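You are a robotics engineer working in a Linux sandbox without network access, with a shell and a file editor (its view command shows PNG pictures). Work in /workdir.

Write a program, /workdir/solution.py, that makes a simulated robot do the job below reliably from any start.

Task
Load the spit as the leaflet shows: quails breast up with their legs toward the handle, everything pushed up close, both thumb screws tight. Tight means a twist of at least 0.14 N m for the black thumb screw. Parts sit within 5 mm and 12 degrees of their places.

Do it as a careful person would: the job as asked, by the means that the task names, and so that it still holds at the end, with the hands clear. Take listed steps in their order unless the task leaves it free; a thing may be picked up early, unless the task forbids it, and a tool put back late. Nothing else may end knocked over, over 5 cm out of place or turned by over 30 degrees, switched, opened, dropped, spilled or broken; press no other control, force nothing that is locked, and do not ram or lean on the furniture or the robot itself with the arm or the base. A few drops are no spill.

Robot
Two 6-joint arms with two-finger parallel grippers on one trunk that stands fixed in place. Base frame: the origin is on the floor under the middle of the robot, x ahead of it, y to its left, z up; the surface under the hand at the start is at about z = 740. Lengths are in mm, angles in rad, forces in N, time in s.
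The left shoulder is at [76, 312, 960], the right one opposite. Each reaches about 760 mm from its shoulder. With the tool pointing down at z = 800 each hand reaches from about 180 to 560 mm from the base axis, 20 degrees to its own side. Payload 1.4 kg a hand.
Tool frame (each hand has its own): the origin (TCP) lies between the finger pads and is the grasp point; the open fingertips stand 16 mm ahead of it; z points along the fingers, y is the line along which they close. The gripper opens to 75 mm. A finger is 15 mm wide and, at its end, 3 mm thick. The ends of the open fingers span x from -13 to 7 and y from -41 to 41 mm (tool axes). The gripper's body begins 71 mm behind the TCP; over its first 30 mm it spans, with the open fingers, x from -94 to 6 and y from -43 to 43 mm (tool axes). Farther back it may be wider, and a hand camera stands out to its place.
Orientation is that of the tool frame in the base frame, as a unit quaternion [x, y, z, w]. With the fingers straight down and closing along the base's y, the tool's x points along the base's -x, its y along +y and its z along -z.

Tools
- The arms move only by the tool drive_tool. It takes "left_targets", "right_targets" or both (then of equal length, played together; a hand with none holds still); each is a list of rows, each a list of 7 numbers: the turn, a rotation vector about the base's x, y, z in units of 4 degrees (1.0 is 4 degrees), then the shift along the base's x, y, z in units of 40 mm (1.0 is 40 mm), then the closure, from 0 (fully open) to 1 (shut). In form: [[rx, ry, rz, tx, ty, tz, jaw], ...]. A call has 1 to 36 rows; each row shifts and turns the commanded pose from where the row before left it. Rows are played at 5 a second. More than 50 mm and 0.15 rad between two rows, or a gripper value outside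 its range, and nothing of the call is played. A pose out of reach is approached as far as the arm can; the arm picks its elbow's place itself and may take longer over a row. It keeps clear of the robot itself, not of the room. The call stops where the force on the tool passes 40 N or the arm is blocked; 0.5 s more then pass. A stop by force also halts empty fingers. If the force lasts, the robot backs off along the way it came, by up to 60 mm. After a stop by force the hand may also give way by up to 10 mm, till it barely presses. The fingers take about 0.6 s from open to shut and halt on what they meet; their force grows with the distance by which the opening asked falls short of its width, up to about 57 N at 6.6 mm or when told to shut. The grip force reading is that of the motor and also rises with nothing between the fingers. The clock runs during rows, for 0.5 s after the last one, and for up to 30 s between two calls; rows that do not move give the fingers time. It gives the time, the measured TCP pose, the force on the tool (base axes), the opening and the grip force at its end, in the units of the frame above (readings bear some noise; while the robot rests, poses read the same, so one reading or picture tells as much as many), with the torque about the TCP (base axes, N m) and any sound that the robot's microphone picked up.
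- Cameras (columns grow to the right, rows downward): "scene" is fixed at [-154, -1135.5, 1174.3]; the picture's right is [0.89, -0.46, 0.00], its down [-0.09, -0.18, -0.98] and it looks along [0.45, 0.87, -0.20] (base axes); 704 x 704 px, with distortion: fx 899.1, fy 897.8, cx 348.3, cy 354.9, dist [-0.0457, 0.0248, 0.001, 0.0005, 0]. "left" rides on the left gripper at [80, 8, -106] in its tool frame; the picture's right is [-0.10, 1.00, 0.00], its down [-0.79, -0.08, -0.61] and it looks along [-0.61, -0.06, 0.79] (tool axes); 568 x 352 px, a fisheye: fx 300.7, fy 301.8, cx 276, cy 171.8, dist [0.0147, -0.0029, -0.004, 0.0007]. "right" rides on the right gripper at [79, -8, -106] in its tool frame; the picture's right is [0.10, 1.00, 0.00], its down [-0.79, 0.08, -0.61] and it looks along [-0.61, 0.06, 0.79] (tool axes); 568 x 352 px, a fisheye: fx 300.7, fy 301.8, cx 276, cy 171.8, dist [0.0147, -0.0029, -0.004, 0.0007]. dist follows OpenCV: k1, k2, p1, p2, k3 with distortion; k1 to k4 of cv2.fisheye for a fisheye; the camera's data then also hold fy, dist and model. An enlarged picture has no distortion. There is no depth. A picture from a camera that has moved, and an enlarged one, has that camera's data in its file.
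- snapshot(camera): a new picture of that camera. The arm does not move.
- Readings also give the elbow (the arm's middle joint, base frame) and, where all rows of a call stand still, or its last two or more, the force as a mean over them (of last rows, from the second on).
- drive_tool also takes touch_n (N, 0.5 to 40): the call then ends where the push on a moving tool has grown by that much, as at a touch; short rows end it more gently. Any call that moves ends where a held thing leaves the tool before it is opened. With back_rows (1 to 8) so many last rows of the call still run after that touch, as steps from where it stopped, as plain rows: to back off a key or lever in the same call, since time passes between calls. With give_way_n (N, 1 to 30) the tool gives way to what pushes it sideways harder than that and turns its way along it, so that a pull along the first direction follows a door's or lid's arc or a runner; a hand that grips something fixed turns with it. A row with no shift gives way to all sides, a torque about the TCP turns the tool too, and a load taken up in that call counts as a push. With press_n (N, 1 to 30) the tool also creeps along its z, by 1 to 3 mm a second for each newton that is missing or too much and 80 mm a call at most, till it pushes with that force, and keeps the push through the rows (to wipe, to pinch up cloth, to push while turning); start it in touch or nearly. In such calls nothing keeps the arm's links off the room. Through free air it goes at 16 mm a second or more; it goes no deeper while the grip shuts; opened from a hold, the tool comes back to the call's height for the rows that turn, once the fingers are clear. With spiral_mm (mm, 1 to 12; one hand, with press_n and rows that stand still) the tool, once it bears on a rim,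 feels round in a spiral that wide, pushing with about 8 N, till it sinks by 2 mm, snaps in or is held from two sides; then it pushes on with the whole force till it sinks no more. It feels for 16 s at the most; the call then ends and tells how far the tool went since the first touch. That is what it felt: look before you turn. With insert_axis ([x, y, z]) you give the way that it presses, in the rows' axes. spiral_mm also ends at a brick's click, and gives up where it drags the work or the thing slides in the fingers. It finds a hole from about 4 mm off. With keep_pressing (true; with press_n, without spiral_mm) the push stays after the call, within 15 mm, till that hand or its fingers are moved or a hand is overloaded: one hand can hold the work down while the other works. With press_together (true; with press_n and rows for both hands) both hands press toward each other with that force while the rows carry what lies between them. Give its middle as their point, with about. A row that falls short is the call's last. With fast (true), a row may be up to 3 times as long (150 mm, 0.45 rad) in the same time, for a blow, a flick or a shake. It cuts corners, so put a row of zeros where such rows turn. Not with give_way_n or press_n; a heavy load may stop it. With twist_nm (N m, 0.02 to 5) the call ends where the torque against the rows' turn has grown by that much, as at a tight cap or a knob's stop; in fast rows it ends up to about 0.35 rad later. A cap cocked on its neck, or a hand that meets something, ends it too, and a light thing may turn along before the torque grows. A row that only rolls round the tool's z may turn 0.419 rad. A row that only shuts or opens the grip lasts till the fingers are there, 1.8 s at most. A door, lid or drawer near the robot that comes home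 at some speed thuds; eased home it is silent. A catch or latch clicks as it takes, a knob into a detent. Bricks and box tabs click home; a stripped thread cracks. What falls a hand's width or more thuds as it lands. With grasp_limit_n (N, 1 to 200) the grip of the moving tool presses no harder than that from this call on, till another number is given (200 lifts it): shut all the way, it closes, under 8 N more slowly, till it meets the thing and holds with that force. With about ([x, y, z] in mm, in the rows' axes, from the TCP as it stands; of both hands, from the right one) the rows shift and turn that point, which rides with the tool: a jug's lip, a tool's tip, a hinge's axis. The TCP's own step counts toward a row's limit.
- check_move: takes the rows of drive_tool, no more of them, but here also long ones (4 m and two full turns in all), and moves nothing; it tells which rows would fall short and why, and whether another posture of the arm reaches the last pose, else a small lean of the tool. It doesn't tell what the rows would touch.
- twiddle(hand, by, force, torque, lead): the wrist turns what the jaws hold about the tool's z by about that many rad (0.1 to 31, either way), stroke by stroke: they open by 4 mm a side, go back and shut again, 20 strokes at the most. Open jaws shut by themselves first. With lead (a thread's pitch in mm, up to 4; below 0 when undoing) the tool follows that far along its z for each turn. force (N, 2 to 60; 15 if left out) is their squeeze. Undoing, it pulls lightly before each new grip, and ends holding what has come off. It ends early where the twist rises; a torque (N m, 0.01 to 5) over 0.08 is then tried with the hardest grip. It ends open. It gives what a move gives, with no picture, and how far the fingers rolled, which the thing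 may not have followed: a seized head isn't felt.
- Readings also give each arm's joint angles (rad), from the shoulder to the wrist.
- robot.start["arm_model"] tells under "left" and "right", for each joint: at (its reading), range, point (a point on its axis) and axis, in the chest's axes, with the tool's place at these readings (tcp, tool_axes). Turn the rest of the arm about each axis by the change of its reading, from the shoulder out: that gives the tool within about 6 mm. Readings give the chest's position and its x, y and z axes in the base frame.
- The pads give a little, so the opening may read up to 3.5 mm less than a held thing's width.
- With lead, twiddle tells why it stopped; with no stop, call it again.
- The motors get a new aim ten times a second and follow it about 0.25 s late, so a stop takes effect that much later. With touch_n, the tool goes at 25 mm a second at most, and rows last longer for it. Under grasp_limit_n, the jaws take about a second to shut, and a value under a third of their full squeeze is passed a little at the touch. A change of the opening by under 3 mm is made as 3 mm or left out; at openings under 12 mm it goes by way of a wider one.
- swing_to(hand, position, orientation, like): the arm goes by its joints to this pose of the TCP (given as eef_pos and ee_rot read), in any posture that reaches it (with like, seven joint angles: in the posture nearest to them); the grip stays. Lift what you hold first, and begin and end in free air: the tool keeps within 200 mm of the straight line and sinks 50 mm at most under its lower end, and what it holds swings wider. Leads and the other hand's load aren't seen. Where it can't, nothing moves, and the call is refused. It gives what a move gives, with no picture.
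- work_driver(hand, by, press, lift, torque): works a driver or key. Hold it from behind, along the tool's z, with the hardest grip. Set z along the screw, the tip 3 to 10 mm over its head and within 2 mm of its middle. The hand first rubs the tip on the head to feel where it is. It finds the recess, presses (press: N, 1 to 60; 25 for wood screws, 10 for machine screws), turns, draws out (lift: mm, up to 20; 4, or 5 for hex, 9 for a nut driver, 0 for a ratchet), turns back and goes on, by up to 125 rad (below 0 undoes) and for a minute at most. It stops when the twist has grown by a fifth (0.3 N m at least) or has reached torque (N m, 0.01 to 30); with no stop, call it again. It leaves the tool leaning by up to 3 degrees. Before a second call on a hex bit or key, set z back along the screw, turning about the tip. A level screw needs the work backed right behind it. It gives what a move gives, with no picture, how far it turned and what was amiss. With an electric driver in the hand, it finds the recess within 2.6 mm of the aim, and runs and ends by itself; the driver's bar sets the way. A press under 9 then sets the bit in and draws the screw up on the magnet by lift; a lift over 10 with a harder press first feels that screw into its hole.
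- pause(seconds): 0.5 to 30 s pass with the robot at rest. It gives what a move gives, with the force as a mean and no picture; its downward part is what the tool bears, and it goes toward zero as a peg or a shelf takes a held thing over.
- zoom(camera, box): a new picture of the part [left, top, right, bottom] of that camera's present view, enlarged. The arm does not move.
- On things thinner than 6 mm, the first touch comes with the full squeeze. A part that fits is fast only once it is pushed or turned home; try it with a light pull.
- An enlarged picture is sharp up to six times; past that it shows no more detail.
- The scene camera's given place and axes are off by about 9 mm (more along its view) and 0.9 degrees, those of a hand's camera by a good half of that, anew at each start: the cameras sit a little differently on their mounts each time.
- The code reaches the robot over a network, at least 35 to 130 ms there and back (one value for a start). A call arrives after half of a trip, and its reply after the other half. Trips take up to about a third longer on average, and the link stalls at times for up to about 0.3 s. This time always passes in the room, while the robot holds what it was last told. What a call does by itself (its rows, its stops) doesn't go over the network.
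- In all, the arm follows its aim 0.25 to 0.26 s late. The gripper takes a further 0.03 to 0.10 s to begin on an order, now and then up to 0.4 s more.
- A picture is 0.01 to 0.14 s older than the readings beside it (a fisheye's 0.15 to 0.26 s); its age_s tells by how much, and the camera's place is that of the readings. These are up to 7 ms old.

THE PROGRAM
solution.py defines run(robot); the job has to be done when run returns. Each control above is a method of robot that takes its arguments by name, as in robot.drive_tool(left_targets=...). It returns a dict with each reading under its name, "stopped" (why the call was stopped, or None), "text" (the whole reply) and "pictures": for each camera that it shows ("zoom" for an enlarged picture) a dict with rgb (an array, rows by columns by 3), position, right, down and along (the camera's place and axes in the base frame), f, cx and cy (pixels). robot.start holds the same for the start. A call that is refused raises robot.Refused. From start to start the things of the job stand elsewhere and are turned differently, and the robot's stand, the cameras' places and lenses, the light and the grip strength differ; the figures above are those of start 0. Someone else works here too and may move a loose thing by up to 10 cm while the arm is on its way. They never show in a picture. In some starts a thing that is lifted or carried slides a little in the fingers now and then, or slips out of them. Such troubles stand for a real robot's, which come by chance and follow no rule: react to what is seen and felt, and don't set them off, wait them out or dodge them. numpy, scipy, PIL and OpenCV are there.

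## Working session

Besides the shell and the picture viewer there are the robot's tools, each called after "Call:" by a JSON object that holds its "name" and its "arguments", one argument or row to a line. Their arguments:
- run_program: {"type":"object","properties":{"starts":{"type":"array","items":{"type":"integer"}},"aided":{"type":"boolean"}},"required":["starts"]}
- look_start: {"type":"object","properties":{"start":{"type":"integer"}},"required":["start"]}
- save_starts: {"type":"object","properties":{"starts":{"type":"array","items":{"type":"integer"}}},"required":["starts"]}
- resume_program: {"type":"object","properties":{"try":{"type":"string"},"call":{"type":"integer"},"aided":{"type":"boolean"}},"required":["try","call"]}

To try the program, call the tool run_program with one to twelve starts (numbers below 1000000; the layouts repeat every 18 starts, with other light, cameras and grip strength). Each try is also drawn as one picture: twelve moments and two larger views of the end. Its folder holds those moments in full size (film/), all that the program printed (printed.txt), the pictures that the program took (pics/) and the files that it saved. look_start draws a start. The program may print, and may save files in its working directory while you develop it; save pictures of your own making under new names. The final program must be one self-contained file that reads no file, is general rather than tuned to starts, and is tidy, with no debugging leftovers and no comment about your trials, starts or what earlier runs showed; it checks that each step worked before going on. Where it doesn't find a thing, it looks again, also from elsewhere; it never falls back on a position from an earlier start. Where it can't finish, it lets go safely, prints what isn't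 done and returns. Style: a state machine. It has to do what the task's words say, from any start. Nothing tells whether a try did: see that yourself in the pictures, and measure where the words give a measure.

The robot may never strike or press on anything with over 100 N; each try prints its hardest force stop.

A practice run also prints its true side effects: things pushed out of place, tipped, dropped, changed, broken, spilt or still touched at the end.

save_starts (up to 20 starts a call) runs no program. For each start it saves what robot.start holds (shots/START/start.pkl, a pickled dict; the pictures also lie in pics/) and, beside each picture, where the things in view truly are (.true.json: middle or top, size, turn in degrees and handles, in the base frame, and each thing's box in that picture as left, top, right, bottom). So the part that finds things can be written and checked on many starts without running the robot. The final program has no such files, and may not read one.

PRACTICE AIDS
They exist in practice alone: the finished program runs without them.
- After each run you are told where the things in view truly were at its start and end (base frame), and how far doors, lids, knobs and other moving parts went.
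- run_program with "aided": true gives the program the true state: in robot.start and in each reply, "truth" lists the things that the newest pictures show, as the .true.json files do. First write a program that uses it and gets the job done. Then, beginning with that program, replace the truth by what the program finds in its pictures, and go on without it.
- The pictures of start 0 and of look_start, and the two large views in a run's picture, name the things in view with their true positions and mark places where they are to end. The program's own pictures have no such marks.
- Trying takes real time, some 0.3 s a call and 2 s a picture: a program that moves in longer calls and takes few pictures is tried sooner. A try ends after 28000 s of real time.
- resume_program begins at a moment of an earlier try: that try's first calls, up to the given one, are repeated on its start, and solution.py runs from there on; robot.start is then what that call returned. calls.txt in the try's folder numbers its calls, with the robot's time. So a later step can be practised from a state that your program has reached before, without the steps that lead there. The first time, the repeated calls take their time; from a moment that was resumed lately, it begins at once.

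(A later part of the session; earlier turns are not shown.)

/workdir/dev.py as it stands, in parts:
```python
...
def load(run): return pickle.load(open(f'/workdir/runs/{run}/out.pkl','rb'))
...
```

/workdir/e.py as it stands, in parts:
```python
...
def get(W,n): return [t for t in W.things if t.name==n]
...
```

```bash
cd /workdir && cat src/e_fit.py src/f_world.py src/g_parts.py
```

```text
# ---------------------------------------------------------------------------
# Fitting shapes to the edges in pictures
# ---------------------------------------------------------------------------
def sample(image, pixels):
    flat = np.asarray(pixels, np.float32).reshape(-1, pixels.shape[-2], 2)
    return cv2.remap(image, flat, None, cv2.INTER_LINEAR, borderMode=cv2.BORDER_REPLICATE).reshape(
        pixels.shape[:-1] + image.shape[2:])


def edges_in_view(shape, T, view):
    """The visible edge points: places, pixels and the edges' normals in the picture."""
    points, tangents = shape.outline(apply(inverse(T), view.eye))
    points = apply(T, points)
    pixels = view.project(points)
    along = view.project(points + 0.5 * tangents @ T[:3, :3].T) - pixels
    keep = view.shows(pixels, 4) & (norm(along) > 0.12 * view.scale(T[:3, 3]))
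    return points[keep], pixels[keep], unit(along[keep])[:, ::-1] * [1, -1]


def edge_offsets(view, pixels, normals, span):
    """For each pixel, how far along its normal the likeliest edge lies, and how clear that edge is."""
    blur = max(0.9, span / 7)
    steps = np.arange(-np.ceil(span / blur * 1.5), np.ceil(span / blur * 1.5) + 1) * blur / 1.5
    slopes = sample(view.slopes(blur), pixels[:, None] + steps[:, None] * normals[:, None]).reshape(
        len(pixels), len(steps), 2, 3)
    across = norm(np.einsum("nskc,nk->nsc", slopes, normals))
    aslant = norm(np.einsum("nskc,nk->nsc", slopes, normals[:, ::-1] * [1, -1]))
    strength = np.maximum(across - 1.5 * aslant, 0)
    before, here, after = across[:, :-2], across[:, 1:-1], across[:, 2:]
    clear = (strength ** 2 / (strength ** 2 + FAINT_EDGE ** 2))[:, 1:-1] * ((here > before) & (here >= after))
    best = (clear * (strength[:, 1:-1] + 1e-6) ** 0.25 * np.exp(-(steps[1:-1] / span) ** 2 * 1.5)).argmax(1)
    before, here, after, clear = (a[np.arange(len(best)), best] for a in (before, here, after, clear))
    finer = np.clip((after - before) / np.maximum(4 * here - 2 * before - 2 * after, 1e-9), -0.5, 0.5)
    return steps[best + 1] + finer * blur / 1.5, clear


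FAINT_EDGE = 0.012


def fit(shape, T, views, spread, spans=(3, 2.5, 1.8, 1.2, 0.8), view_slack=0.9):
    """Pose near T at which the shape's edges match the views, and the share of its edges that were found.

    spread is how far the pose may stray: turns about and shifts along the shape's axes."""
    first = T
    shifts = np.zeros((len(views), 2))
    found = 0.0
    for span in spans:
        size = 6 + shifts.size
        weights = np.r_[np.asarray(spread, float) ** -2, np.full(shifts.size, view_slack ** -2)]
        matrix = np.diag(weights)
        slope = -weights * np.r_[difference(inverse(first) @ T, np.eye(4)), shifts.ravel()]
        lines = []
        for i, view in enumerate(views):
            points, pixels, normals = edges_in_view(shape, T, view)
            if len(points) < 8:
                continue
            scale = view.scale(T[:3, 3])
            offsets, clear = edge_offsets(view, pixels + shifts[i] * scale, normals, max(span * scale, 2.0))
            moved = np.stack([((view.project(points + axis) - pixels) * normals).sum(1) for axis in T[:3, :3].T], 1)
            rows = np.zeros((len(points), size))
            rows[:, :3], rows[:, 3:6] = np.cross(apply(inverse(T), points), moved) / scale, moved / scale
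            rows[:, 6 + 2 * i:8 + 2 * i] = normals
            lines.append(np.c_[rows, offsets / scale, clear, np.full(len(points), max(0.35 * span, 0.8 / scale))])
        if not lines:
            return T, 0.0
        lines = np.concatenate(lines)
        rows, offsets, clear, noise = lines[:, :size], *lines[:, size:].T
        step = np.zeros(size)
        for _ in range(4):
            agree = clear / (1 + ((offsets - rows @ step) / noise) ** 2) ** 2
            weighted = rows.T * agree / (3 * noise) ** 2
            step = np.linalg.solve(matrix + weighted @ rows, slope + weighted @ offsets)
        T = T @ pose(turn(step[:3]), step[3:6])
        shifts += step[6:].reshape(-1, 2)
        found = np.mean(clear * (np.abs(offsets - rows @ step) < 1.5 * noise))
    return T, found


def edge_maps(view, shrink):
    """For eight edge directions, how near each pixel of the shrunk picture is to such an edge, less the clutter."""
    if shrink not in view.maps:
        slopes = view.slopes(0.8 * shrink)[::shrink, ::shrink].reshape(*view.blind[::shrink, ::shrink].shape, 2, 3)
        channel = (slopes ** 2).sum(2).argmax(2)
        slope = np.take_along_axis(slopes, channel[..., None, None], 3)[..., 0]
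        strength, way = norm(slope), unit(slope)
        grid = np.stack(np.meshgrid(*map(np.arange, strength.shape[::-1])), -1)
        crest = (strength >= sample(strength, grid + way)) & (strength >= sample(strength, grid - way))
        faint = max(FAINT_EDGE * 1.3, 3.5 * np.median(strength))
        clear = (crest & ~view.blind[::shrink, ::shrink]) * strength ** 2 / (strength ** 2 + faint ** 2)
        maps = []
        for angle in np.arange(8) * np.pi / 8:
            near = (clear * np.abs(way @ [np.cos(angle), np.sin(angle)]) ** 14).astype(np.float32)
            near = cv2.GaussianBlur(cv2.dilate(near, np.ones((3, 3), np.uint8)), (0, 0), 0.8)
            maps.append(np.pad(near - 0.7 * cv2.blur(near, (31, 31)), 1))
        view.maps[shrink] = np.array(maps)
    return view.maps[shrink]


def grid(reach, step=2.0):
    """Shifts that fill a box with the given half sizes."""
    axes = [np.arange(-(r // step), r // step + 1) * step for r in reach]
    return np.stack(np.meshgrid(*axes), -1).reshape(-1, 3)


def match(shape, T, shifts, views):
    """How well the shape's edges match the views at T, for each of the shifts."""
    total, weight = np.zeros(len(shifts)), 1e-9
    for view in views:
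        _, pixels, normals = edges_in_view(shape, T, view)
        if len(pixels) < 8:
            continue
        every = len(pixels) // 90 + 1
        shrink = max(1, int(view.scale(T[:3, 3]) / 1.2))
        maps = edge_maps(view, shrink)
        moves = np.rint((view.project(T[:3, 3] + shifts) - view.project(T[:3, 3])) / shrink).clip(-999, 999).astype(int)
        _, first, back = np.unique(moves @ [1, 2048], return_index=True, return_inverse=True)
        spots = np.rint(pixels[::every] / shrink).astype(int) + 1
        bins = np.rint(np.arctan2(normals[::every, 1], normals[::every, 0]) * 8 / np.pi).astype(int) % 8
        scores = maps[bins[:, None], (spots[:, 1:] + moves[first, 1]).clip(0, maps.shape[1] - 1),
                      (spots[:, :1] + moves[first, 0]).clip(0, maps.shape[2] - 1)]
        total += scores.mean(0)[back] * len(pixels)
        weight += len(pixels)
    return total / weight


def search(shape, guesses, shifts, views, spread, best_of=3):
    """The best fit among the guesses, each tried with all the shifts."""
    tried = []
    for T in guesses:
        scores = match(shape, T, shifts, views)
        tried.append((scores.max(), shifted(T, shifts[scores.argmax()])))
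    tried.sort(key=lambda entry: -entry[0])
    return max((fit(shape, T, views, spread) for _, T in tried[:best_of]), key=lambda result: result[1])

# ---------------------------------------------------------------------------
# The room as far as it is known, and moves that keep clear of it
# ---------------------------------------------------------------------------
class Thing:
    def __init__(self, name, shape, T):
        self.name, self.shape = name, shape
        self.put(T)

    def put(self, T):
        self.T = T
        corners = apply(T, self.shape.corners)
        self.low, self.high = corners.min(0), corners.max(0)

    @property
    def place(self):
        return self.T[:3, 3]

    def gap(self, other, enough):
        if (self.low > other.high + enough).any() or (other.low > self.high + enough).any():
            return enough
        T = inverse(self.T) @ other.T
        return min(self.shape.clearance(apply(T, other.shape.hull), enough),
                   other.shape.clearance(apply(inverse(T), self.shape.hull), enough))


def hand_at(T, opening):
    return [Thing("finger", FINGERS[side], T @ pose(None, EY * side * opening / 2)) for side in (1, -1)] + [
        Thing("palm", PALM, T)]


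PARKED = np.array([-0.95, -0.1, 1.85, 1.3, 1.57, -0.5])
READY = np.array([-0.1, -0.05, 1.75, 1.2, 1.57, 0.0])
ROOMY = 14.0


class World:
    def __init__(self):
        self.things = [Thing("robot", ROBOT_BASE, np.eye(4))]
        self.table = 740.0

    def gap(self, pieces, skip=(), enough=ROOMY, table=True):
        """The least distance from the pieces to the table and to the things that are not skipped."""
        least = min(enough, *(piece.low[2] - self.table for piece in pieces)) if table else enough
        for thing in self.things:
            if thing not in skip:
                for piece in pieces:
                    least = min(least, piece.gap(thing, max(least, 0.0)))
        return least

    def arm_gap(self, arm, q, enough=ROOMY):
        T = arm.tool_at(q)
        pieces, skip = hand_at(T, arm.width), ()
        if arm.held:
            thing, grasp = arm.held
            pieces, skip = pieces + [Thing(thing.name, thing.shape, T @ inverse(grasp))], (thing,)
        return self.gap(pieces, skip, enough)

    def route(self, arm, goal):
        """Joint postures that lead to the goal with room to spare."""
        ends = [arm.q, goal]
        stops = ends + [READY]
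        for q in ends:
            T = arm.tool_at(q)
            inward = unit((shoulder(arm.side) - T[:3, 3]) * [1, 1, 0])
            for shift in (-50 * T[:3, 2], 50 * EZ + 15 * inward, 120 * EZ + 50 * inward, 30 * EZ + 90 * inward):
                stops.append(arm.reach(shifted(T, shift)))
        stops = [q for q in stops if q is not None]
        room = [min(ROOMY, self.arm_gap(arm, q)) for q in stops]
        usable = [k for k in range(2, len(stops)) if room[k] > min(room[:2]) - 1]

        def length(a, b):
            return norm((stops[a] - stops[b]) * [500, 500, 400, 250, 200, 110])

        @functools.cache
        def clear(a, b):
            way = length(a, b)
            for share in np.linspace(0, 1, int(way / 22) + 3)[1:-1]:
                needed = min(ROOMY, room[a] + 0.08 * way * share, room[b] + 0.08 * way * (1 - share)) - 1
                if self.arm_gap(arm, stops[a] + (stops[b] - stops[a]) * share) < needed:
                    return False
            return True

        ways = [(0, *via, 1) for count in range(4) for via in itertools.permutations(usable, count)]
        for way in sorted(ways, key=lambda way: sum(60 + length(a, b) for a, b in zip(way, way[1:]))):
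            if all(clear(a, b) for a, b in zip(way, way[1:])):
                return [stops[k] for k in way]
        raise Trouble("no clear way for the %s arm" % arm.name)

    def travel(self, arm, goal):
        for _ in range(3):
            stops = self.route(arm, goal)
            arm.follow([q for a, b in zip(stops, stops[1:]) for q in arm.joint_path(b, start=a)])
            if arm.in_step:
                return
            arm.regain_aim()
        raise Trouble("the %s arm does not get to where it is sent" % arm.name)

    def hidden(self, point, eye, target):
        return any(thing.shape.hides(apply(inverse(thing.T), point[None]), apply(inverse(thing.T), eye), 3)[0]
                   for thing in self.things if thing not in target)

    def viewpoint(self, arm, point, target=(), unlike=(), distance=190.0):
        """A posture in which the hand's camera sees a point, from another side than along the lines in unlike."""
        options = []
        for roll, tilt, toward, far in itertools.product(np.arange(-2.4, 2.5, 0.4), (0.0, 0.3, 0.6),
                                                         np.arange(6) * np.pi / 3, (1.0, 1.35, 1.8)):
            if tilt == 0 and toward > 0:
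                continue
            R = turn(tilt * np.array([np.cos(toward), np.sin(toward), 0])) @ turn(roll * EZ) @ np.diag([-1.0, 1, -1])
            line = R @ arm.mount[:3, :3] @ unit([0, -0.27, 1])
            eye = point - line * distance * far
            q = arm.reach(pose(R, eye - R @ arm.mount[:3, 3]), 0.1)
            if q is not None:
                alike = max([line @ other for other in unlike], default=0)
                options.append((0.25 * norm(q - arm.q) + 1.2 * far + 6 * max(alike - 0.7, 0) + max(line[2] + 0.75, 0) * 4,
                                q, eye))
        for _, q, eye in sorted(options, key=lambda option: option[0]):
            if self.arm_gap(arm, q, 22) >= 22 and not self.hidden(point, eye, target):
                return q
        raise Trouble("the %s hand finds no place to look from" % arm.name)

    def look(self, arm, point, size, count, target=(), views=()):
        """Enlarged views of a point from several sides."""
        views = list(views)
        for _ in range(count):
            self.travel(arm, self.viewpoint(arm, point, target, [unit(point - view.eye) for view in views]))
            views.append(arm.zoom(point, size))
        return views


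# ---------------------------------------------------------------------------
# The parts and the ways to hold them
# ---------------------------------------------------------------------------
Grip = collections.namedtuple("Grip", "T width cost")
Kind = collections.namedtuple("Kind", "shape rest size squeeze alike grips mounts")
HALF_TURN = pose(turn(np.pi * EZ))
QUARTER_ROLLS = [pose(turn(k * np.pi / 2 * EX)) for k in range(4)]
SPARE = 18.0
QUAIL_WAIST = (-6, 0, 4)


def grip(closing, approach, depth, width, cost=0.0, through=(0, 0, 0)):
    """The fingertips end depth mm past the point through."""
    R = axes_from(closing, approach)
    return Grip(pose(R, through + (depth - 16) * R[:, 2]), width, cost)


def grips_round(shape, closing, width, depths, through=(0, 0, 0), cost=0.0):
    """Grips from all sides round a closing line that keep clear of the rest of the thing."""
    thing, found = Thing("", shape, np.eye(4)), []
    for way, angle, depth in itertools.product((1, -1), np.arange(24) * np.pi / 12, depths):
        option = grip(way * closing, turn(angle * closing) @ -EZ, depth, width, cost + 0.08 * (depths[0] - depth), through)
        if min(piece.gap(thing, 2.0) for piece in hand_at(option.T, width + 5)) > 1.5:
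            found.append(option)
    return found


def corner_grip(tilt, width):
    """In the rod's frame: the fingers close along the rod, above it and on the robot's side of it."""
    approach = np.array([0, np.sin(tilt), -np.cos(tilt)])
    depth = max(5.2 * (np.sin(tilt) + np.cos(tilt)) + 0.5, 10.5 * np.sin(tilt) + 2.3)
    return grip(-EX, approach, -depth, width, abs(tilt - 0.5), 2 * np.cross(-EX, approach))


def side_grips(width, depth, rolls, through, ways=(1,)):
    """In the rod's frame: the fingers close across the rod; way 1 has the camera toward the rod's point."""
    return [grip(turn(roll * EX) @ EY * -way, turn(roll * EX) @ turn(lean * EY) @ -EZ, depth, width,
                 roll + abs(lean), through) for way in ways for roll in rolls for lean in (0.0, 0.3, -0.3)]


@functools.cache
def kind_of(name):
    def corners(width):
        return [corner_grip(tilt, width) for tilt in (0.3, 0.42, 0.54, 0.66)]

    if name == "bearing":
        return Kind(BEARING, 15.0, 70, 30, [a @ b for a in QUARTER_ROLLS for b in (np.eye(4), HALF_TURN)],
                    grips_round(BEARING, EX, 24, (4, -2)), corners(24))
    if name == "end":
        return Kind(END_FORK, 11.0, 100, 40, [np.eye(4)],
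                    grips_round(END_FORK, EY, 28, (5, 0)) + grips_round(END_FORK, EX, 22, (-2, -7)), corners(22))
    if name == "double":
        return Kind(DOUBLE_FORK, 11.0, 110, 40, [a @ b for a in QUARTER_ROLLS[::2] for b in (np.eye(4), HALF_TURN)],
                    grips_round(DOUBLE_FORK, EY, 28, (5, 0)) + grips_round(DOUBLE_FORK, EX, 14, (-2, -7)), corners(14))
    if name == "handle":
        return Kind(HANDLE, 13.3, 140, 50, QUARTER_ROLLS,
                    [option._replace(T=roll @ option.T) for roll in QUARTER_ROLLS for x in (0, -25, 25)
                     for option in grips_round(HANDLE, EY, 27, (7,), (x, 0, 0), abs(x) / 50)],
                    side_grips(27, 7, (0.0,), (0, 0, 0)))
    if name == "quail":
        return Kind(QUAIL, 21.5, 130, 18, [np.eye(4)], grips_round(QUAIL, EY, 56, (11,), QUAIL_WAIST),
                    side_grips(56, 13, (0.0, 0.2, 0.35), QUAIL_WAIST))
    return Kind(SCREW, 12.3, 70, 30, [np.eye(4)],
                grips_round(SCREW, EY, 24.5, (5, 2)) + grips_round(SCREW, EY, 11, (4,), (16, 0, 0), 0.5), [])


def backed(T, distance):
    return shifted(T, -distance * T[:3, 2])


def hold_cost(world, arm, tool, width, skip):
    """How awkward it is to get the hand round something with the tool there; infinite if it cannot be done."""
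    q = arm.reach(tool, 0.1)
    if q is None or tool[2, 2] > -0.6 or arm.reach(backed(tool, 30), 0.1) is None:
        return np.inf
    opening = min(width + SPARE, FULL_OPENING)
    pieces = [piece for distance in (0, 15, 30) for piece in hand_at(backed(tool, distance), opening)]
    gap = world.gap(pieces, skip, 10.0, table=False)
    low = min(piece.low[2] for piece in pieces) - world.table
    if min(gap, low) < 2.0:
        return np.inf
    return 0.15 * norm(q - READY) + 0.2 * (10 - gap) + 0.1 * max(6 - low, 0) + 1.5 * max(0.9 - q[2] + ELBOW_BEND, 0)


def best_mount(world, arm, thing, T, mounts):
    """The cheapest way to take the thing at T so that it can be mounted: cost, grip and the mounted pose's flip."""
    options = [(mount.cost + hold_cost(world, arm, T @ inverse(flip) @ mount.T, mount.width, (thing,)),
                mount._replace(T=inverse(flip) @ mount.T), flip) for mount, flip in mounts]
    return min(options, key=lambda option: option[0], default=(np.inf, None, None))


def plan_transfer(world, arms, thing, taker, mounts):
    """An arm, a grip and a free place on the table from which the taker can mount the thing."""
    kind = kind_of(thing.name)
    takes = sorted(((option.cost + hold_cost(world, arm, thing.T @ option.T, option.width, (thing,)), k, arm, option)
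                    for arm in arms for k, option in enumerate(kind.grips)), key=lambda take: take[:2])
    takes = [take for take in takes if np.isfinite(take[0])][:16]
    spots = sorted(itertools.product(range(260, 561, 35), range(-480, 481, 35)),
                   key=lambda spot: norm(np.subtract(spot, (400, 150 * taker.side))))
    best = (np.inf,)
    for count, (x, y) in enumerate(spots):
        if best[0] < 2.0 + 0.03 * count:
            break
        for yaw in np.arange(12) * np.pi / 6:
            T = pose(turn(yaw * EZ), (x, y, world.table + kind.rest))
            puts = [take for take in takes if (T @ take[3].T)[2, 2] < -0.6 and take[2].reach(T @ take[3].T) is not None]
            if not puts or world.gap([Thing("", kind.shape, T)], (thing,), 16.0, table=False) < 16:
                continue
            cost = best_mount(world, taker, thing, T, mounts)[0]
            for take_cost, _, arm, option in puts:
                if cost + take_cost < best[0]:
                    total = cost + take_cost + hold_cost(world, arm, T @ option.T, option.width, (thing,))
                    best = min(best, (total, arm, option, T), key=lambda entry: entry[0])
    if not np.isfinite(best[0]):
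        raise Trouble("no way to take the %s" % thing.name)
    return best[1:]
```

```bash
cd /workdir && cat exp_common.py skills_dev.py exp5.py exp6.py dev.py mont.py
```

```text
import pickle,time,os,sys,glob
np.set_printoptions(precision=1,suppress=True,linewidth=220)
def vdump(v): return {k:x for k,x in v.__dict__.items() if k not in('_slopes','maps')}
def flat(p,yaw): return pose(turn([0,0,yaw]),p)
def show(T): return '%s x%s z%s'%(T[:3,3],np.round(T[:3,0]*57.3,1),np.round(T[:3,2]*57.3,1))
def dif(A,B):
    d=difference(A,B); return 'turn%s shift%s'%(d[:3]*57.3,d[3:])
def pic(name,v,items=()):
    im=v.rgb[...,::-1].copy()
    for shape,T in items:
        for a in edges_in_view(shape,T,v)[1]: cv2.circle(im,tuple(int(x) for x in a*8),8,(0,0,255),-1,cv2.LINE_AA,3)
    cv2.imwrite(name+'.png',im)
class Proxy:
    def __init__(s,r,calls=0): s.r=r; s.calls=calls; s.start=r.start; s.Refused=r.Refused; s.last=r.start
    def __getattr__(s,n):
        f=getattr(s.r,n)
        def g(**k):
            s.calls+=1; s.last=f(**k)
            odd={a:b for a,b in s.last.items() if (a=='stopped' and b) or 'reach' in a or 'sound' in a or 'hear' in a}
            if odd: print('   !! call',s.calls,n,str(odd)[:330],flush=True)
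            return s.last
        return g
def save(path,obj):
    class P(pickle.Pickler):
        def persistent_id(s,o):
            if isinstance(o,Proxy): return 'robot'
            if isinstance(o,type) and globals().get(o.__name__) is o: return o.__name__
            if isinstance(o,Shape):
                for k,v in globals().items():
                    if v is o: return k
            if isinstance(o,View): o._slopes={}; o.maps={}
    with open(path,'wb') as f: P(f,2).dump(obj)
def load_state(path,robot=None):
    class U(pickle.Unpickler):
        def persistent_load(s,p): return robot if p=='robot' else globals()[p]
    return U(open(path,'rb')).load()
def key_of(r): return '%.1f_%d'%(r['time'],round(sum(r['left_joint angles'])*1e3+sum(r['right_joint angles'])*1e3))
def checkpoint(robot,name,state):
    r=robot.pause(seconds=.5); save('/workdir/state/%s.pkl'%key_of(r),(robot.calls,state)); print('CHECK',name,'call',robot.calls,'t',r['time'],flush=True)
def restore(robot):
    p=Proxy(robot)
    if robot.start['time']<1: return p,None
    path='/workdir/state/%s.pkl'%key_of(robot.start)
    if not os.path.exists(path):
        path=min(glob.glob('/workdir/state/*.pkl'),key=lambda f:abs(float(os.path.basename(f).split('_')[0])-robot.start['time'])+.1*abs(int(f[:-4].split('_')[1])-int(key_of(robot.start).split('_')[1]))); print('nearest',path,key_of(robot.start))
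    p.calls,state=load_state(path,p); return p,state
def truth(robot,*names,z=0):
    r=robot.snapshot(camera='scene')
    for t in r.get('truth',[]):
        if any(n in t['name'] for n in names) and t['centre'][2]>z: print('   TRUE',t['name'],t['centre'],'yaw',t['yaw'],'tilt',t['tilt'])
def scene(robot,name,P,size=200):
    v=View(robot.scene_pic if 'scene_pic' in robot.__dict__ else robot.snapshot(camera='scene')['pictures']['scene'],np.eye(4))
    p=robot.last['pictures']['scene']; v.T=camera_pose(p); u=v.project(P); h=v.scale(P)*size/2
    z=robot.zoom(camera='scene',box=[float(x) for x in np.clip(np.r_[u-h,u+h],0,703)])['pictures']['zoom']
    cv2.imwrite(name+'.png',z['rgb'][...,::-1])
def aided_world(robot):
    L,R=arms=[Arm(robot,'left',1),Arm(robot,'right',-1)]
    seen={}
    def note(r):
        for t in r.get('truth',[]): seen[(t['name'],tuple(np.round(np.array(t['centre'])/20)))]=t
    note(robot.start)
    shots=survey(arms); t0=time.time(); gap,n=calibrate(arms,shots); note(robot.last)
    print('calib',time.time()-t0,'rms',(gap**2).mean(0)**.5*np.r_[[573]*3,10,10,10],[(a.calibration*np.r_[[57.3]*9,1,1,1,[57.3]*3,1,1,1,1]) for a in arms])
    W=World(); views=[s[3] for s in shots]
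    tr=lambda n:[t for t in seen.values() if n in t['name']]
    b=tr('bearing')[0]; P=np.array(b['centre']); off=np.zeros(3)
    T,f=max([fit(BEARING,flat(P+[dx,0,-5],deg(b['yaw'])),views[::2],[.03,.03,.1,10,10,10],spans=(8,5,3,2,1.5)) for dx in (-12,0,12)],key=lambda r:r[1])
    off=T[:3,3]-P; print('offset',off,f); W.table=740+off[2]
    def add(name,shape,t,yaw=0,loc=(0,0,0)):
        th=Thing(name,shape,flat(np.array(t['centre'])+off,deg(t['yaw']+yaw))@pose(None,loc)); W.things.append(th); return th
    add('bearing',BEARING,b)
    for t in tr('end fork'): add('end',END_FORK,t,0,(-17.5,0,-5))
    for t in tr('double'): add('double',DOUBLE_FORK,t)
    for t in tr('raw quail'): add('quail',QUAIL,t)
    for t in tr('handle'): add('handle',HANDLE,t)
    for t in tr('black'): add('screw',SCREW_BOX,t)
    add('tray',TRAY,tr('tray')[0]); h=add('holder',HOLDER,tr('holder')[0])
    if tr('leaflet'): add('leaflet',LEAFLET,tr('leaflet')[0])
    else: W.things.append(Thing('leaflet',LEAFLET,flat([780,0,873],deg(-90))))
    S=flat(h.place+[191,-72,71],deg(-90)); W.things+=[Thing('stand',STAND,S),Thing('rod',ROD,S)]
    print([t.name for t in W.things])
    return dict(arms=arms,W=W,off=off,shots=shots,seen=list(seen.values()))
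SCREW_BOX=Shape([block((-35,-35,-12),(35,35,13))],spacing=8)
def back(T,d): return shifted(T,-d*T[:3,2])
def get(W,n): return [t for t in W.things if t.name==n]
def locate_rod(S):
    W=S['W']; rod,stand=get(W,'rod')[0],get(W,'stand')[0]
    T,fo=search(STAND,[rod.T],grid([14,14,8]),S['stand_views'],[.02,.02,.03,8,8,8])
    E,fo=search(ROD_END,[T@pose(None,[448,0,0])],grid([14,16,12]),S['tip_views'],[.02,.02,.03,8,8,8])
    x=unit(E[:3,3]-T[:3,3]); R=axes_from(np.cross(EZ,x),np.cross(x,np.cross(EZ,x)))
    S['L']=norm(E[:3,3]-T[:3,3]); rod.put(pose(R,T[:3,3])); stand.put(rod.T); W.table=T[2,3]-80
def observe(W,arm,thing,size,n=3,spread=(.03,.03,.1,5,5,5),rolls=(0,)):
    vs=W.look(arm,thing.place,size,n,[thing])
    T,f=search(thing.shape,[thing.T@pose(turn(r*EX)) for r in rolls],grid([10,10,8]),vs,spread)
    print('observe',thing.name,dif(T,thing.T),round(f,2)); thing.put(T); return vs
def pick(W,arm,thing,grasp,opening,force,size=70,tag='p'):
    arm.opening=opening; arm.set_fingers(opening)
    W.travel(arm,arm.reach(back(thing.T@grasp,30)))
    v=arm.zoom(thing.place,size)
    T,f=fit(thing.shape,thing.T,[v],[.01,.01,.02,1,1,1],view_slack=.05); print('pregrasp',dif(T,thing.T),round(f,2)); pic(tag+'_pre',v,[(thing.shape,T)])
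    goal=T@grasp
    arm.glide(back(goal,12)); arm.settle(back(goal,12),1.5,3,goal[:3,2]); arm.glide(goal,5); m=arm.settle(goal,1.2,4)
    print('at grasp',dif(arm.tool,goal))
    g=inverse(T)@arm.tool
    arm.set_fingers(0,grasp_limit_n=force); print('width',arm.width,arm.robot.last[arm.name+'_grip_force'])
    arm.held=(thing,g); W.things.remove(thing)
    arm.glide(shifted(arm.tool,15*EZ)); in_hand(arm,size,tag+'_held')
def in_hand(arm,size,tag,spread=(.05,.05,.05,1.5,1.5,1.5)):
    thing,g=arm.held; v=arm.zoom((arm.tool@inverse(g))[:3,3],size); T0=arm.tool@inverse(g)
    T,f=fit(thing.shape,T0,[v],spread,view_slack=.05); print('in hand',dif(inverse(T0)@T,np.eye(4)),round(f,2),'width',arm.width); pic(tag,v,[(thing.shape,T)])
    arm.held=(thing,inverse(T)@arm.tool); return v
def slide(arm,T0,direction,distance,limit,step=10,verbose=False,force=0.):
    while True:
        done=(arm.tool[:3,3]-T0[:3,3])@direction
        if done>distance-1.5: return done,force
        ahead=min(done+step,distance); goal=shifted(T0,ahead*direction)
        arm.follow(arm.straight_path(goal,max(5,step/3)),load=np.r_[0,0,0,force*direction])
        got=(arm.tool[:3,3]-T0[:3,3])@direction
        if verbose: print('  slide %.1f/%.1f F %.1f'%(got,ahead,force),dif(arm.tool,shifted(T0,got*direction)),arm.robot.last[arm.name+'_ft_force'],arm.width,arm.stopped or '')
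        if arm.stopped or (force>=limit and got-done<.7): print('  blocked',got,force,arm.stopped); return got,force
        force=np.clip(force+.18*(ahead-got),0,limit)
def relax(arm):
    arm.follow([arm.q]*2,load=np.zeros(6))
def thread(S,arm,flip,front,depth,limit,tag):
    W=S['W']; rod=get(W,'rod')[0]; L=S['L']; thing,g=arm.held
    slot=lambda s,g,r=rod.T: r@pose(None,[s,0,0])@flip@g
    W.travel(arm,arm.reach(slot(L+front+45,g)))
    arm.glide(slot(L+front+10,g)); arm.settle(slot(L+front+10,g),1.5,3,EY)
    v=in_hand(arm,110,tag+'_tip'); g=arm.held[1]
    v.cover([Thing('',thing.shape,arm.tool@inverse(g))])
    E0=rod.T@pose(None,[L,0,0]); E,f=fit(ROD_END,E0,[v],[.005,.005,.005,1,1,1],view_slack=.05); print('tip',dif(E,E0),round(f,2)); pic(tag+'_tip2',v,[(ROD_END,E)])
    r=shifted(rod.T,E[:3,3]-E0[:3,3])
    T0=slot(L+front+5,g,r); arm.glide(T0,5); arm.settle(T0,1.2,4,EY); print('before',dif(arm.tool,T0))
    got,F=slide(arm,T0,-rod.T[:3,0],depth+5,limit,8)
    relax(arm)
    return L+front+5-got
def release(W,arm,opening):
    thing,g=arm.held; thing.put(arm.tool@inverse(g)); arm.set_fingers(opening); arm.held=None; W.things.append(thing)
    retreat(arm,35)
def push_home(S,thing,s,rear,target,limit,depth=7.5,verbose=False):
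    W=S['W']; rod=get(W,'rod')[0]; L,R=S['arms']; d=-rod.T[:3,0]
    at=lambda s,tilt: rod.T@pose(None,[s+rear+3.2,0,0])@pusher(tilt,depth,-.22)
    for arm in (R,L):
        def span(tilt):
            k=s
            while k>target-8 and arm.reach(at(k-5,tilt),.12) is not None: k-=5
            return k if arm.reach(back(at(s+10,tilt),25),.1) is not None else s
        tilt=min((.45,.6,.75),key=lambda t:max(span(t),target-8)+40*t); end=span(tilt); print(arm.name,'tilt',tilt,'from',s,'to',end)
        if end>s-5: continue
        if arm is L: W.travel(R,PARKED)
        arm.set_fingers(0,grasp_limit_n=20); T0=at(s+10,tilt)
        W.travel(arm,arm.reach(back(T0,25))); arm.glide(T0,8); arm.settle(T0,1.5,3,EY)
        got,F=slide(arm,T0,d,s+10-max(end,target-8),limit,18,verbose and arm is L); s=s+10-got
        relax(arm); arm.glide(shifted(arm.tool,-8*d),6); retreat(arm,25)
        thing.put(rod.T@pose(None,[s,0,0])@pose(rod.T[:3,:3].T@thing.T[:3,:3])); print('pushed to',s,'target',target)
        truth(arm.robot,thing.name,z=790)
        if F>=limit: break
    return s

def pusher(tilt, depth, lean=0.0):
    approach = np.array([0, np.sin(tilt), -np.cos(tilt)])
    R = axes_from(-EX, approach)
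    T = pose(R, -(depth + 16) * approach + 2 * R[:, 0])
    return turned(T, lean * R[:, 0], -depth * approach)
def mounts_for(S,thing,flip0,front,depth):
    W=S['W']; rod=get(W,'rod')[0]; R=S['arms'][1]; k=kind_of(thing.name)
    ok=[m for m in k.mounts if all(R.reach(rod.T@pose(None,[s,0,0])@m.T,.1) is not None for s in (S['L']+front+45,S['L']+front-depth))]
    return [(m,flip0@a) for m in ok for a in k.alike]
def nearest_arm(S,thing): return S['arms'][0 if thing.place[1]>60 else 1]
def use(S,arm):
    o=[a for a in S['arms'] if a is not arm][0]
    if norm(o.q-PARKED)>.2: S['W'].travel(o,PARKED)
def fetch(S,thing,mounts,tag,taker=None):
    W=S['W']; k=kind_of(thing.name); taker=taker or S['arms'][1]
    for n in range(3):
        arm=nearest_arm(S,thing) if n==0 else taker
        use(S,arm); arm.set_fingers(75)
        observe(W,arm,thing,k.size,spread=(.2 if thing.name in('bearing','handle') else .03,.03,.1,5,5,5))
        t0=time.time(); c,g,flip=best_mount(W,taker,thing,thing.T,mounts)
        if c<3.5:
            print('mount grip',c,show(g.T)); use(S,taker); pick(W,taker,thing,g.T,min(75,g.width+SPARE),k.squeeze,k.size,tag+'m'); return flip
        arm,g,T=plan_transfer(W,S['arms'],thing,taker,mounts); print('transfer',arm.name,show(g.T),'to',show(T),time.time()-t0)
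        use(S,arm); pick(W,arm,thing,g.T,min(75,g.width+SPARE),k.squeeze,k.size,tag+'t')
        goal=shifted(T@arm.held[1],6*EZ); W.travel(arm,arm.reach(shifted(goal,15*EZ))); arm.glide(goal); arm.settle(goal,1.5,2)
        slide(arm,goal,-EZ,10,1.,4); relax(arm); release(W,arm,min(75,g.width+SPARE)); truth(arm.robot,thing.name)

def retreat(arm,d):
    while arm.reach(back(arm.tool,d),.04) is None and d>5: d-=3
    arm.glide(back(arm.tool,d),8)
def montage(ims,n=3,size=400):
    m=[cv2.resize(cv2.imread(i) if isinstance(i,str) else i.rgb[...,::-1],(size,size)) for i in ims]; m+=[m[0]*0]*(-len(m)%n)
    cv2.imwrite('m.png',np.vstack([np.hstack(m[i:i+n]) for i in range(0,len(m),n)]))

QS=(5,4,3,2.5,2,1.5,1.2)
def quail_in_hand(arm,tag):
    thing,g=arm.held; T0=arm.tool@inverse(g); v=arm.zoom(T0[:3,3],140); T0=arm.tool@inverse(g)
    T,f=fit(QUAIL,T0,[v],[.03,.04,.08,3,2,1.5],spans=QS,view_slack=.05); print('quail in hand',dif(inverse(T0)@T,np.eye(4)),round(f,2),'width',arm.width); pic(tag,v,[(QUAIL,T)])
    arm.held=(thing,inverse(T)@arm.tool); return v
def carry(S,q,arm,target,limit=5):
    W=S['W']; rod=get(W,'rod')[0]; d=-rod.T[:3,0]; slot=lambda s,g:rod.T@pose(None,[s,0,0])@g
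    def furthest(arm,g,s):
        while s>target-8 and all(arm.reach(back(slot(s-5,g),b),.08) is not None for b in (0,30)): s-=5
        return s
    for n in range(4):
        g=arm.held[1]; s=apply(inverse(rod.T),(arm.tool@inverse(g))[:3,3])[0]; end=furthest(arm,g,s); print('carry',arm.name,s,end)
        stop=max(end,target+45) if end<target else max(end,target+60)
        if s>stop: slide(arm,slot(s,g),d,s-stop,limit,25)
        if end<target:
            quail_in_hand(arm,'q_tines'); g=arm.held[1]; T0=slot(target+42,g); arm.glide(T0,5); arm.settle(T0,1.,4,EY); print(dif(arm.tool,T0)); truth(arm.robot,'quail',z=790)
            got,F=slide(arm,T0,d,50,limit,7,True); relax(arm); release(W,arm,75); truth(arm.robot,'quail',z=790); return target+42-got
        relax(arm); release(W,arm,75); truth(arm.robot,'quail',z=790); s=apply(inverse(rod.T),q.place)[0]
        opts=[(max(furthest(a,m.T,s),target-8)+30*(m.cost+hold_cost(W,a,slot(s,m.T),56,(q,rod))),k,a,m) for a in S['arms'] for k,m in enumerate(side_grips(56,13,(0,.2,.4,.6,.8),QUAIL_WAIST,(1,-1)))]
        c,_,arm,m=min(opts,key=lambda o:o[:2]); print('regrip',arm.name,c,show(m.T)); use(S,arm); arm.set_fingers(75); q.put(slot(s,np.eye(4)))
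        W.travel(arm,arm.reach(back(q.T@m.T,30))); v=arm.zoom(q.place,140); T,f=fit(QUAIL,q.T,[v],[.03,.01,.05,4,3,1.5],spans=QS,view_slack=.05); print('on rod',dif(T,q.T),f); pic('q_rod',v,[(QUAIL,T)])
        goal=T@m.T; arm.glide(goal,8); arm.settle(goal,1.5,3); arm.held=(q,inverse(T)@arm.tool); W.things.remove(q); arm.set_fingers(0,grasp_limit_n=18); quail_in_hand(arm,'q_regrip')
def run(robot):
    robot,S=restore(robot)
    S=aided_world(robot); L,R=S['arms']; W=S['W']
    get=lambda n:[t for t in W.things if t.name==n]
    rod,stand=get('rod')[0],get('stand')[0]
    W.travel(R,PARKED)
    vs=W.look(L,rod.place,150,3,[rod,stand]); S['stand_views']=vs
    W.travel(L,PARKED)
    S['tip_views']=W.look(R,apply(rod.T,[430,0,0]),110,3,[rod])
    rng=np.random.default_rng(0)
    base=pose(turn([0,-.5,0])@np.diag([-1.,1,-1]),[480,-200,880])
    W.travel(R,R.reach(base))
    for k in range(8):
        G=pose(turn(rng.normal(0,.1,3))@base[:3,:3],base[:3,3]+rng.normal(0,25,3)*[1,1,.4])
        R.glide(G); a=dif(R.tool,G); c=robot.calls; m=R.settle(G,1.0,6); b=dif(R.tool,G); n=robot.calls-c; R.rest()
        print('glide',a,'settle',n,b,'rest',dif(R.tool,G))
    checkpoint(robot,'ready',S)
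def run(robot):
    robot,S=restore(robot); L,R=S['arms']; W=S['W']; locate_rod(S); rod=get(W,'rod')[0]
    h=get(W,'handle')[0]; k=kind_of('handle')
    vs=W.look(R,h.place,140,3,[h])
    for r in (0,np.pi/4):
        T,f=search(HANDLE,[h.T@pose(turn(r*EX))],grid([10,10,8]),vs,(.1,.03,.1,5,5,5)); print(r,f)
    mounts=[(m,a) for m in side_grips(27,7,(0,.2),(10,0,0)) for a in k.alike if all(R.reach(rod.T@pose(None,[s,0,0])@m.T,.1) is not None for s in (S['L']+95,S['L']-30))]
    print(len(mounts))
    f=fetch(S,h,mounts,'h'); checkpoint(robot,'handle held',S)
    thing,g=R.held; Ln=S['L']
    slot=lambda s,g,r=rod.T: r@pose(None,[s,0,0])@f@g
    W.travel(R,R.reach(slot(Ln+85,g))); R.glide(slot(Ln+60,g)); R.settle(slot(Ln+60,g),1.5,3,EY)
    v=in_hand(R,200,'h_tip',(.1,.05,.05,2,2,2)); g=R.held[1]; T0=slot(Ln+55,g); R.glide(T0,5); R.settle(T0,1.2,4,EY); truth(robot,'handle')
    print(slide(R,T0,-rod.T[:3,0],100,25,10,True)); truth(robot,'handle'); relax(R); truth(robot,'handle')
    T0=R.tool; print(slide(R,T0,rod.T[:3,0],12,10,6,True)); truth(robot,'handle')
    montage(vs+['hm_pre.png','hm_held.png','h_tip.png'])
import os; os.environ.setdefault('OMP_NUM_THREADS','1')
from lib import *
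import pickle,mont,sys,time
np.set_printoptions(precision=1,suppress=True,linewidth=220)
def V(d):
    v=View.__new__(View); v.__dict__.update(d); v._slopes={}; v.maps={}; return v
def tri(eyes,rays):
    A=np.eye(3)-rays[:,:,None]*rays[:,None,:]
    p=np.linalg.solve(A.sum(0),(A@eyes[...,None]).sum(0))[:,0]
    return p,norm((A@(p-eyes)[...,None])[...,0])
def load(run): return pickle.load(open(f'/workdir/runs/{run}/out.pkl','rb'))
def ip(u): return tuple(int(round(x)) for x in u)
class Fake: pass
def arms_of(D):
    rb=Fake(); rb.start=D['start']; arms=[Arm(rb,'left',1),Arm(rb,'right',-1)]
    for a in arms: a.calibration=D['cal'][a.name]
    return arms
def draw(v,items,scale=1):
    im=cv2.resize(v.rgb[...,::-1],None,fx=scale,fy=scale,interpolation=cv2.INTER_CUBIC)
    for shape,T in items:
        p,u,n=edges_in_view(shape,T,v)
        for a in u: cv2.circle(im,ip((a+.5)*scale*8-4),8,(0,0,255),-1,cv2.LINE_AA,3)
    return im
def flat(p,yaw): return pose(turn([0,0,yaw]),p)
def yawof(T): return np.degrees(np.arctan2(T[1,0],T[0,0]))
def fit_each(shape,T,vs,spread):
    """fit per view shifts by moving each camera sideways"""
    out=[]
    for v in vs:
        Ti,f=fit(shape,T,[v],[1e-3]*3+[6,6,6],spans=(6,6,4,2.5,1.5,1,.8),view_slack=.01)
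        d=Ti[:3,3]-T[:3,3]; ray=unit(T[:3,3]-v.eye); out.append(((d-ray*(d@ray)),d@ray,f))
    return out
def edge_score(shape,T,vs):
    tot=0;n=0
    for v in vs:
        Ti,_=fit(shape,T,[v],[.01]*3+[2,2,2],spans=(1.5,.8,.6),view_slack=.01)
        p,u,nn=edges_in_view(shape,Ti,v); s=v.scale(T[:3,3]); o,c=edge_offsets(v,u,nn,1.0*s)
        tot+=(c*np.exp(-(o/s/.35)**2)).sum(); n+=len(o)
    return tot/n
def tune(make,p,sets,step=.5,rounds=2):
    p=dict(p); sc=lambda p:np.mean([edge_score(make(**p),T,vs) for T,vs in sets]); best=sc(p)
    for r in range(rounds):
        for k in p:
            for s in (step,-step):
                while True:
                    q=dict(p); q[k]+=s; v=sc(q)
                    if v<=best: break
                    p,best=q,v
        print(round(best,3),p,flush=True); step/=2
    return p
import sys,cv2,numpy as np
def mont(files,cols,out,scale=1.0,label=True):
    ims=[cv2.imread(f) if isinstance(f,str) else f for f in files]
    ims=[cv2.resize(i,None,fx=scale,fy=scale,interpolation=cv2.INTER_AREA if scale<1 else cv2.INTER_CUBIC) for i in ims]
    h=max(i.shape[0] for i in ims);w=max(i.shape[1] for i in ims)
    rows=(len(ims)+cols-1)//cols
    M=np.zeros((rows*h,cols*w,3),np.uint8)
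    for k,i in enumerate(ims):
        r,c=divmod(k,cols)
        M[r*h:r*h+i.shape[0],c*w:c*w+i.shape[1]]=i
        if label and isinstance(files[k],str):
            t='/'.join(files[k].split('/')[-3::2])
            cv2.putText(M,t,(c*w+4,r*h+14),0,0.45,(0,0,0),3);cv2.putText(M,t,(c*w+4,r*h+14),0,0.45,(0,255,255),1)
    cv2.imwrite(out,M)
if __name__=='__main__':
    mont(sys.argv[4:],int(sys.argv[2]),sys.argv[1],float(sys.argv[3]))
```

View /workdir/start0/pics/000_scene.png

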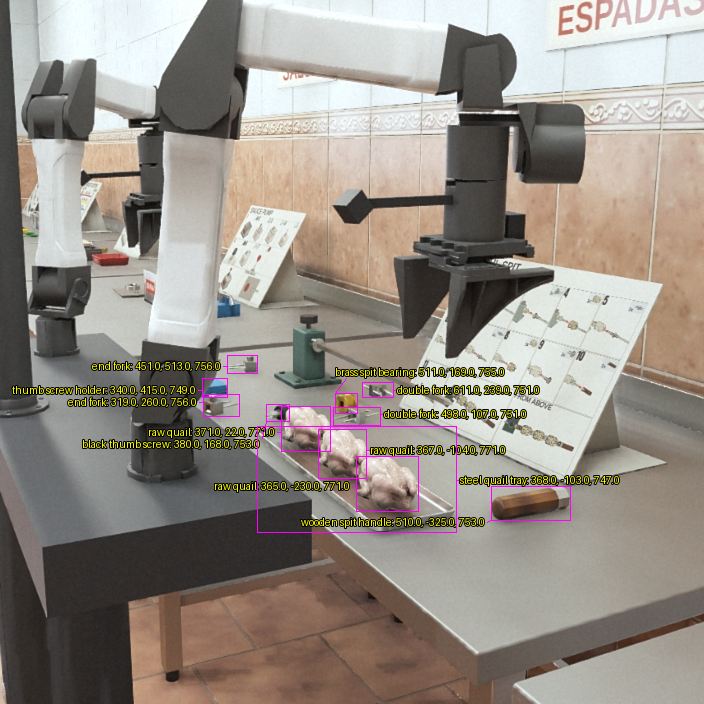

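```bash
cd /workdir && cat show_truth.py; python3 - <<'E'
import json,glob
for s in range(18):
    seen={}
    for f in glob.glob(f'shots/{s}/pics/*.true.json'):
        d=json.load(open(f))
        d=d if isinstance(d,list) else d.get('things',d)
        for t in d: seen[(t['name'],tuple(t['centre']))]=t
    o=[]
    for n in ('holder','black','handle'):
        for t in seen.values():
            if n in t['name']: o.append('%s%s y%d t%d'%(n[:2],[int(x) for x in t['centre']],t['yaw'],t['tilt']))
    print(s,' | '.join(o))
E
ls runs | tail -12
```

```text
import json,sys,glob,pickle
for s in range(18):
    d={}
    for c in ['scene','left','right']:
        j=json.load(open(f'shots/{s}/pics/000_{c}.true.json'))
        for t in j['things']:
            d[(t['name'],tuple(t['centre']))]=t
        if s==0: print([k for k in j])
    print('START',s)
    for k in sorted(d):
        t=d[k]
        print('   ',t['name'],t['centre'],t['size'],t['yaw'],t['tilt'],{a:b for a,b in t.items() if a not in('name','centre','size','yaw','tilt','box')})
0 ho[340, 415, 749] y-90 t0 | bl[380, 168, 753] y109 t90 | bl[410, 574, 753] y107 t90 | ha[510, -325, 753] y177 t0
1 ho[312, 189, 749] y-98 t0 | bl[276, 205, 757] y-157 t104 | bl[255, -1, 749] y-138 t70 | ha[591, -343, 753] y131 t0
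2 ho[390, 365, 749] y-90 t0 | bl[358, 119, 753] y114 t90 | bl[491, 222, 749] y-22 t69 | ha[592, -299, 753] y-84 t0
3 ho[340, 315, 749] y-90 t0 | bl[617, 354, 753] y-176 t90 | bl[499, 168, 753] y163 t90 | ha[637, -360, 753] y170 t0
4 ho[290, 465, 749] y-90 t0 | bl[429, 183, 749] y-7 t70 | bl[322, 373, 753] y-62 t90 | ha[321, -194, 753] y103 t0
5 ho[340, 315, 749] y-90 t0 | bl[651, 148, 753] y60 t90 | bl[322, 116, 752] y60 t90 | ha[491, -357, 753] y171 t0
6 ho[290, 365, 749] y-90 t0 | bl[466, 73, 749] y-4 t70 | bl[391, 414, 753] y-47 t90 | ha[430, -166, 753] y81 t0
7 ho[340, 415, 749] y-90 t0 | bl[432, 607, 753] y-170 t90 | bl[464, 458, 753] y104 t90 | ha[598, -269, 753] y-108 t0
8 ho[340, 415, 749] y-90 t0 | bl[392, 358, 753] y-89 t90 | bl[425, 310, 753] y173 t90 | ha[518, -45, 753] y45 t0
9 ho[340, 215, 749] y-90 t0 | bl[427, 239, 749] y-107 t69 | bl[499, 191, 762] y-64 t90 | ha[626, -556, 753] y158 t0
10 ho[340, 315, 749] y-90 t0 | bl[580, 213, 753] y116 t90 | bl[368, 100, 749] y-112 t70 | ha[476, 68, 753] y89 t0
11 ho[340, 365, 749] y-90 t0 | bl[408, 179, 749] y35 t70 | bl[338, 79, 753] y39 t90 | ha[499, -347, 753] y94 t0
12 ho[440, 415, 749] y-90 t0 | bl[430, 486, 753] y-51 t90 | bl[470, 108, 749] y-64 t69 | ha[599, -263, 753] y-115 t0
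13 ho[390, 415, 749] y-90 t0 | bl[322, 503, 753] y-58 t90 | bl[383, 213, 753] y180 t90 | ha[429, -375, 753] y-20 t0
14 ho[390, 315, 749] y-90 t0 | bl[384, 417, 753] y-171 t90 | bl[498, 193, 753] y154 t90 | ha[696, -381, 753] y57 t0
15 ho[290, 415, 749] y-90 t0 | bl[321, 362, 753] y-6 t90 | bl[580, 185, 753] y-88 t90 | ha[481, -214, 753] y-20 t0
16 ho[340, 365, 749] y-90 t0 | bl[516, 394, 762] y68 t90 | bl[419, 152, 753] y85 t90 | ha[553, -439, 753] y81 t0
17 ho[407, 242, 749] y-83 t0 | bl[421, 379, 753] y164 t90 | bl[404, 270, 769] y130 t0 | ha[634, -146, 753] y101 t0
013_start8
014_start8
015_start8
016_start8
017_start8
018_start8
019_start8
020_start8
021_start8
022_start8
023_start8
024_start8
```

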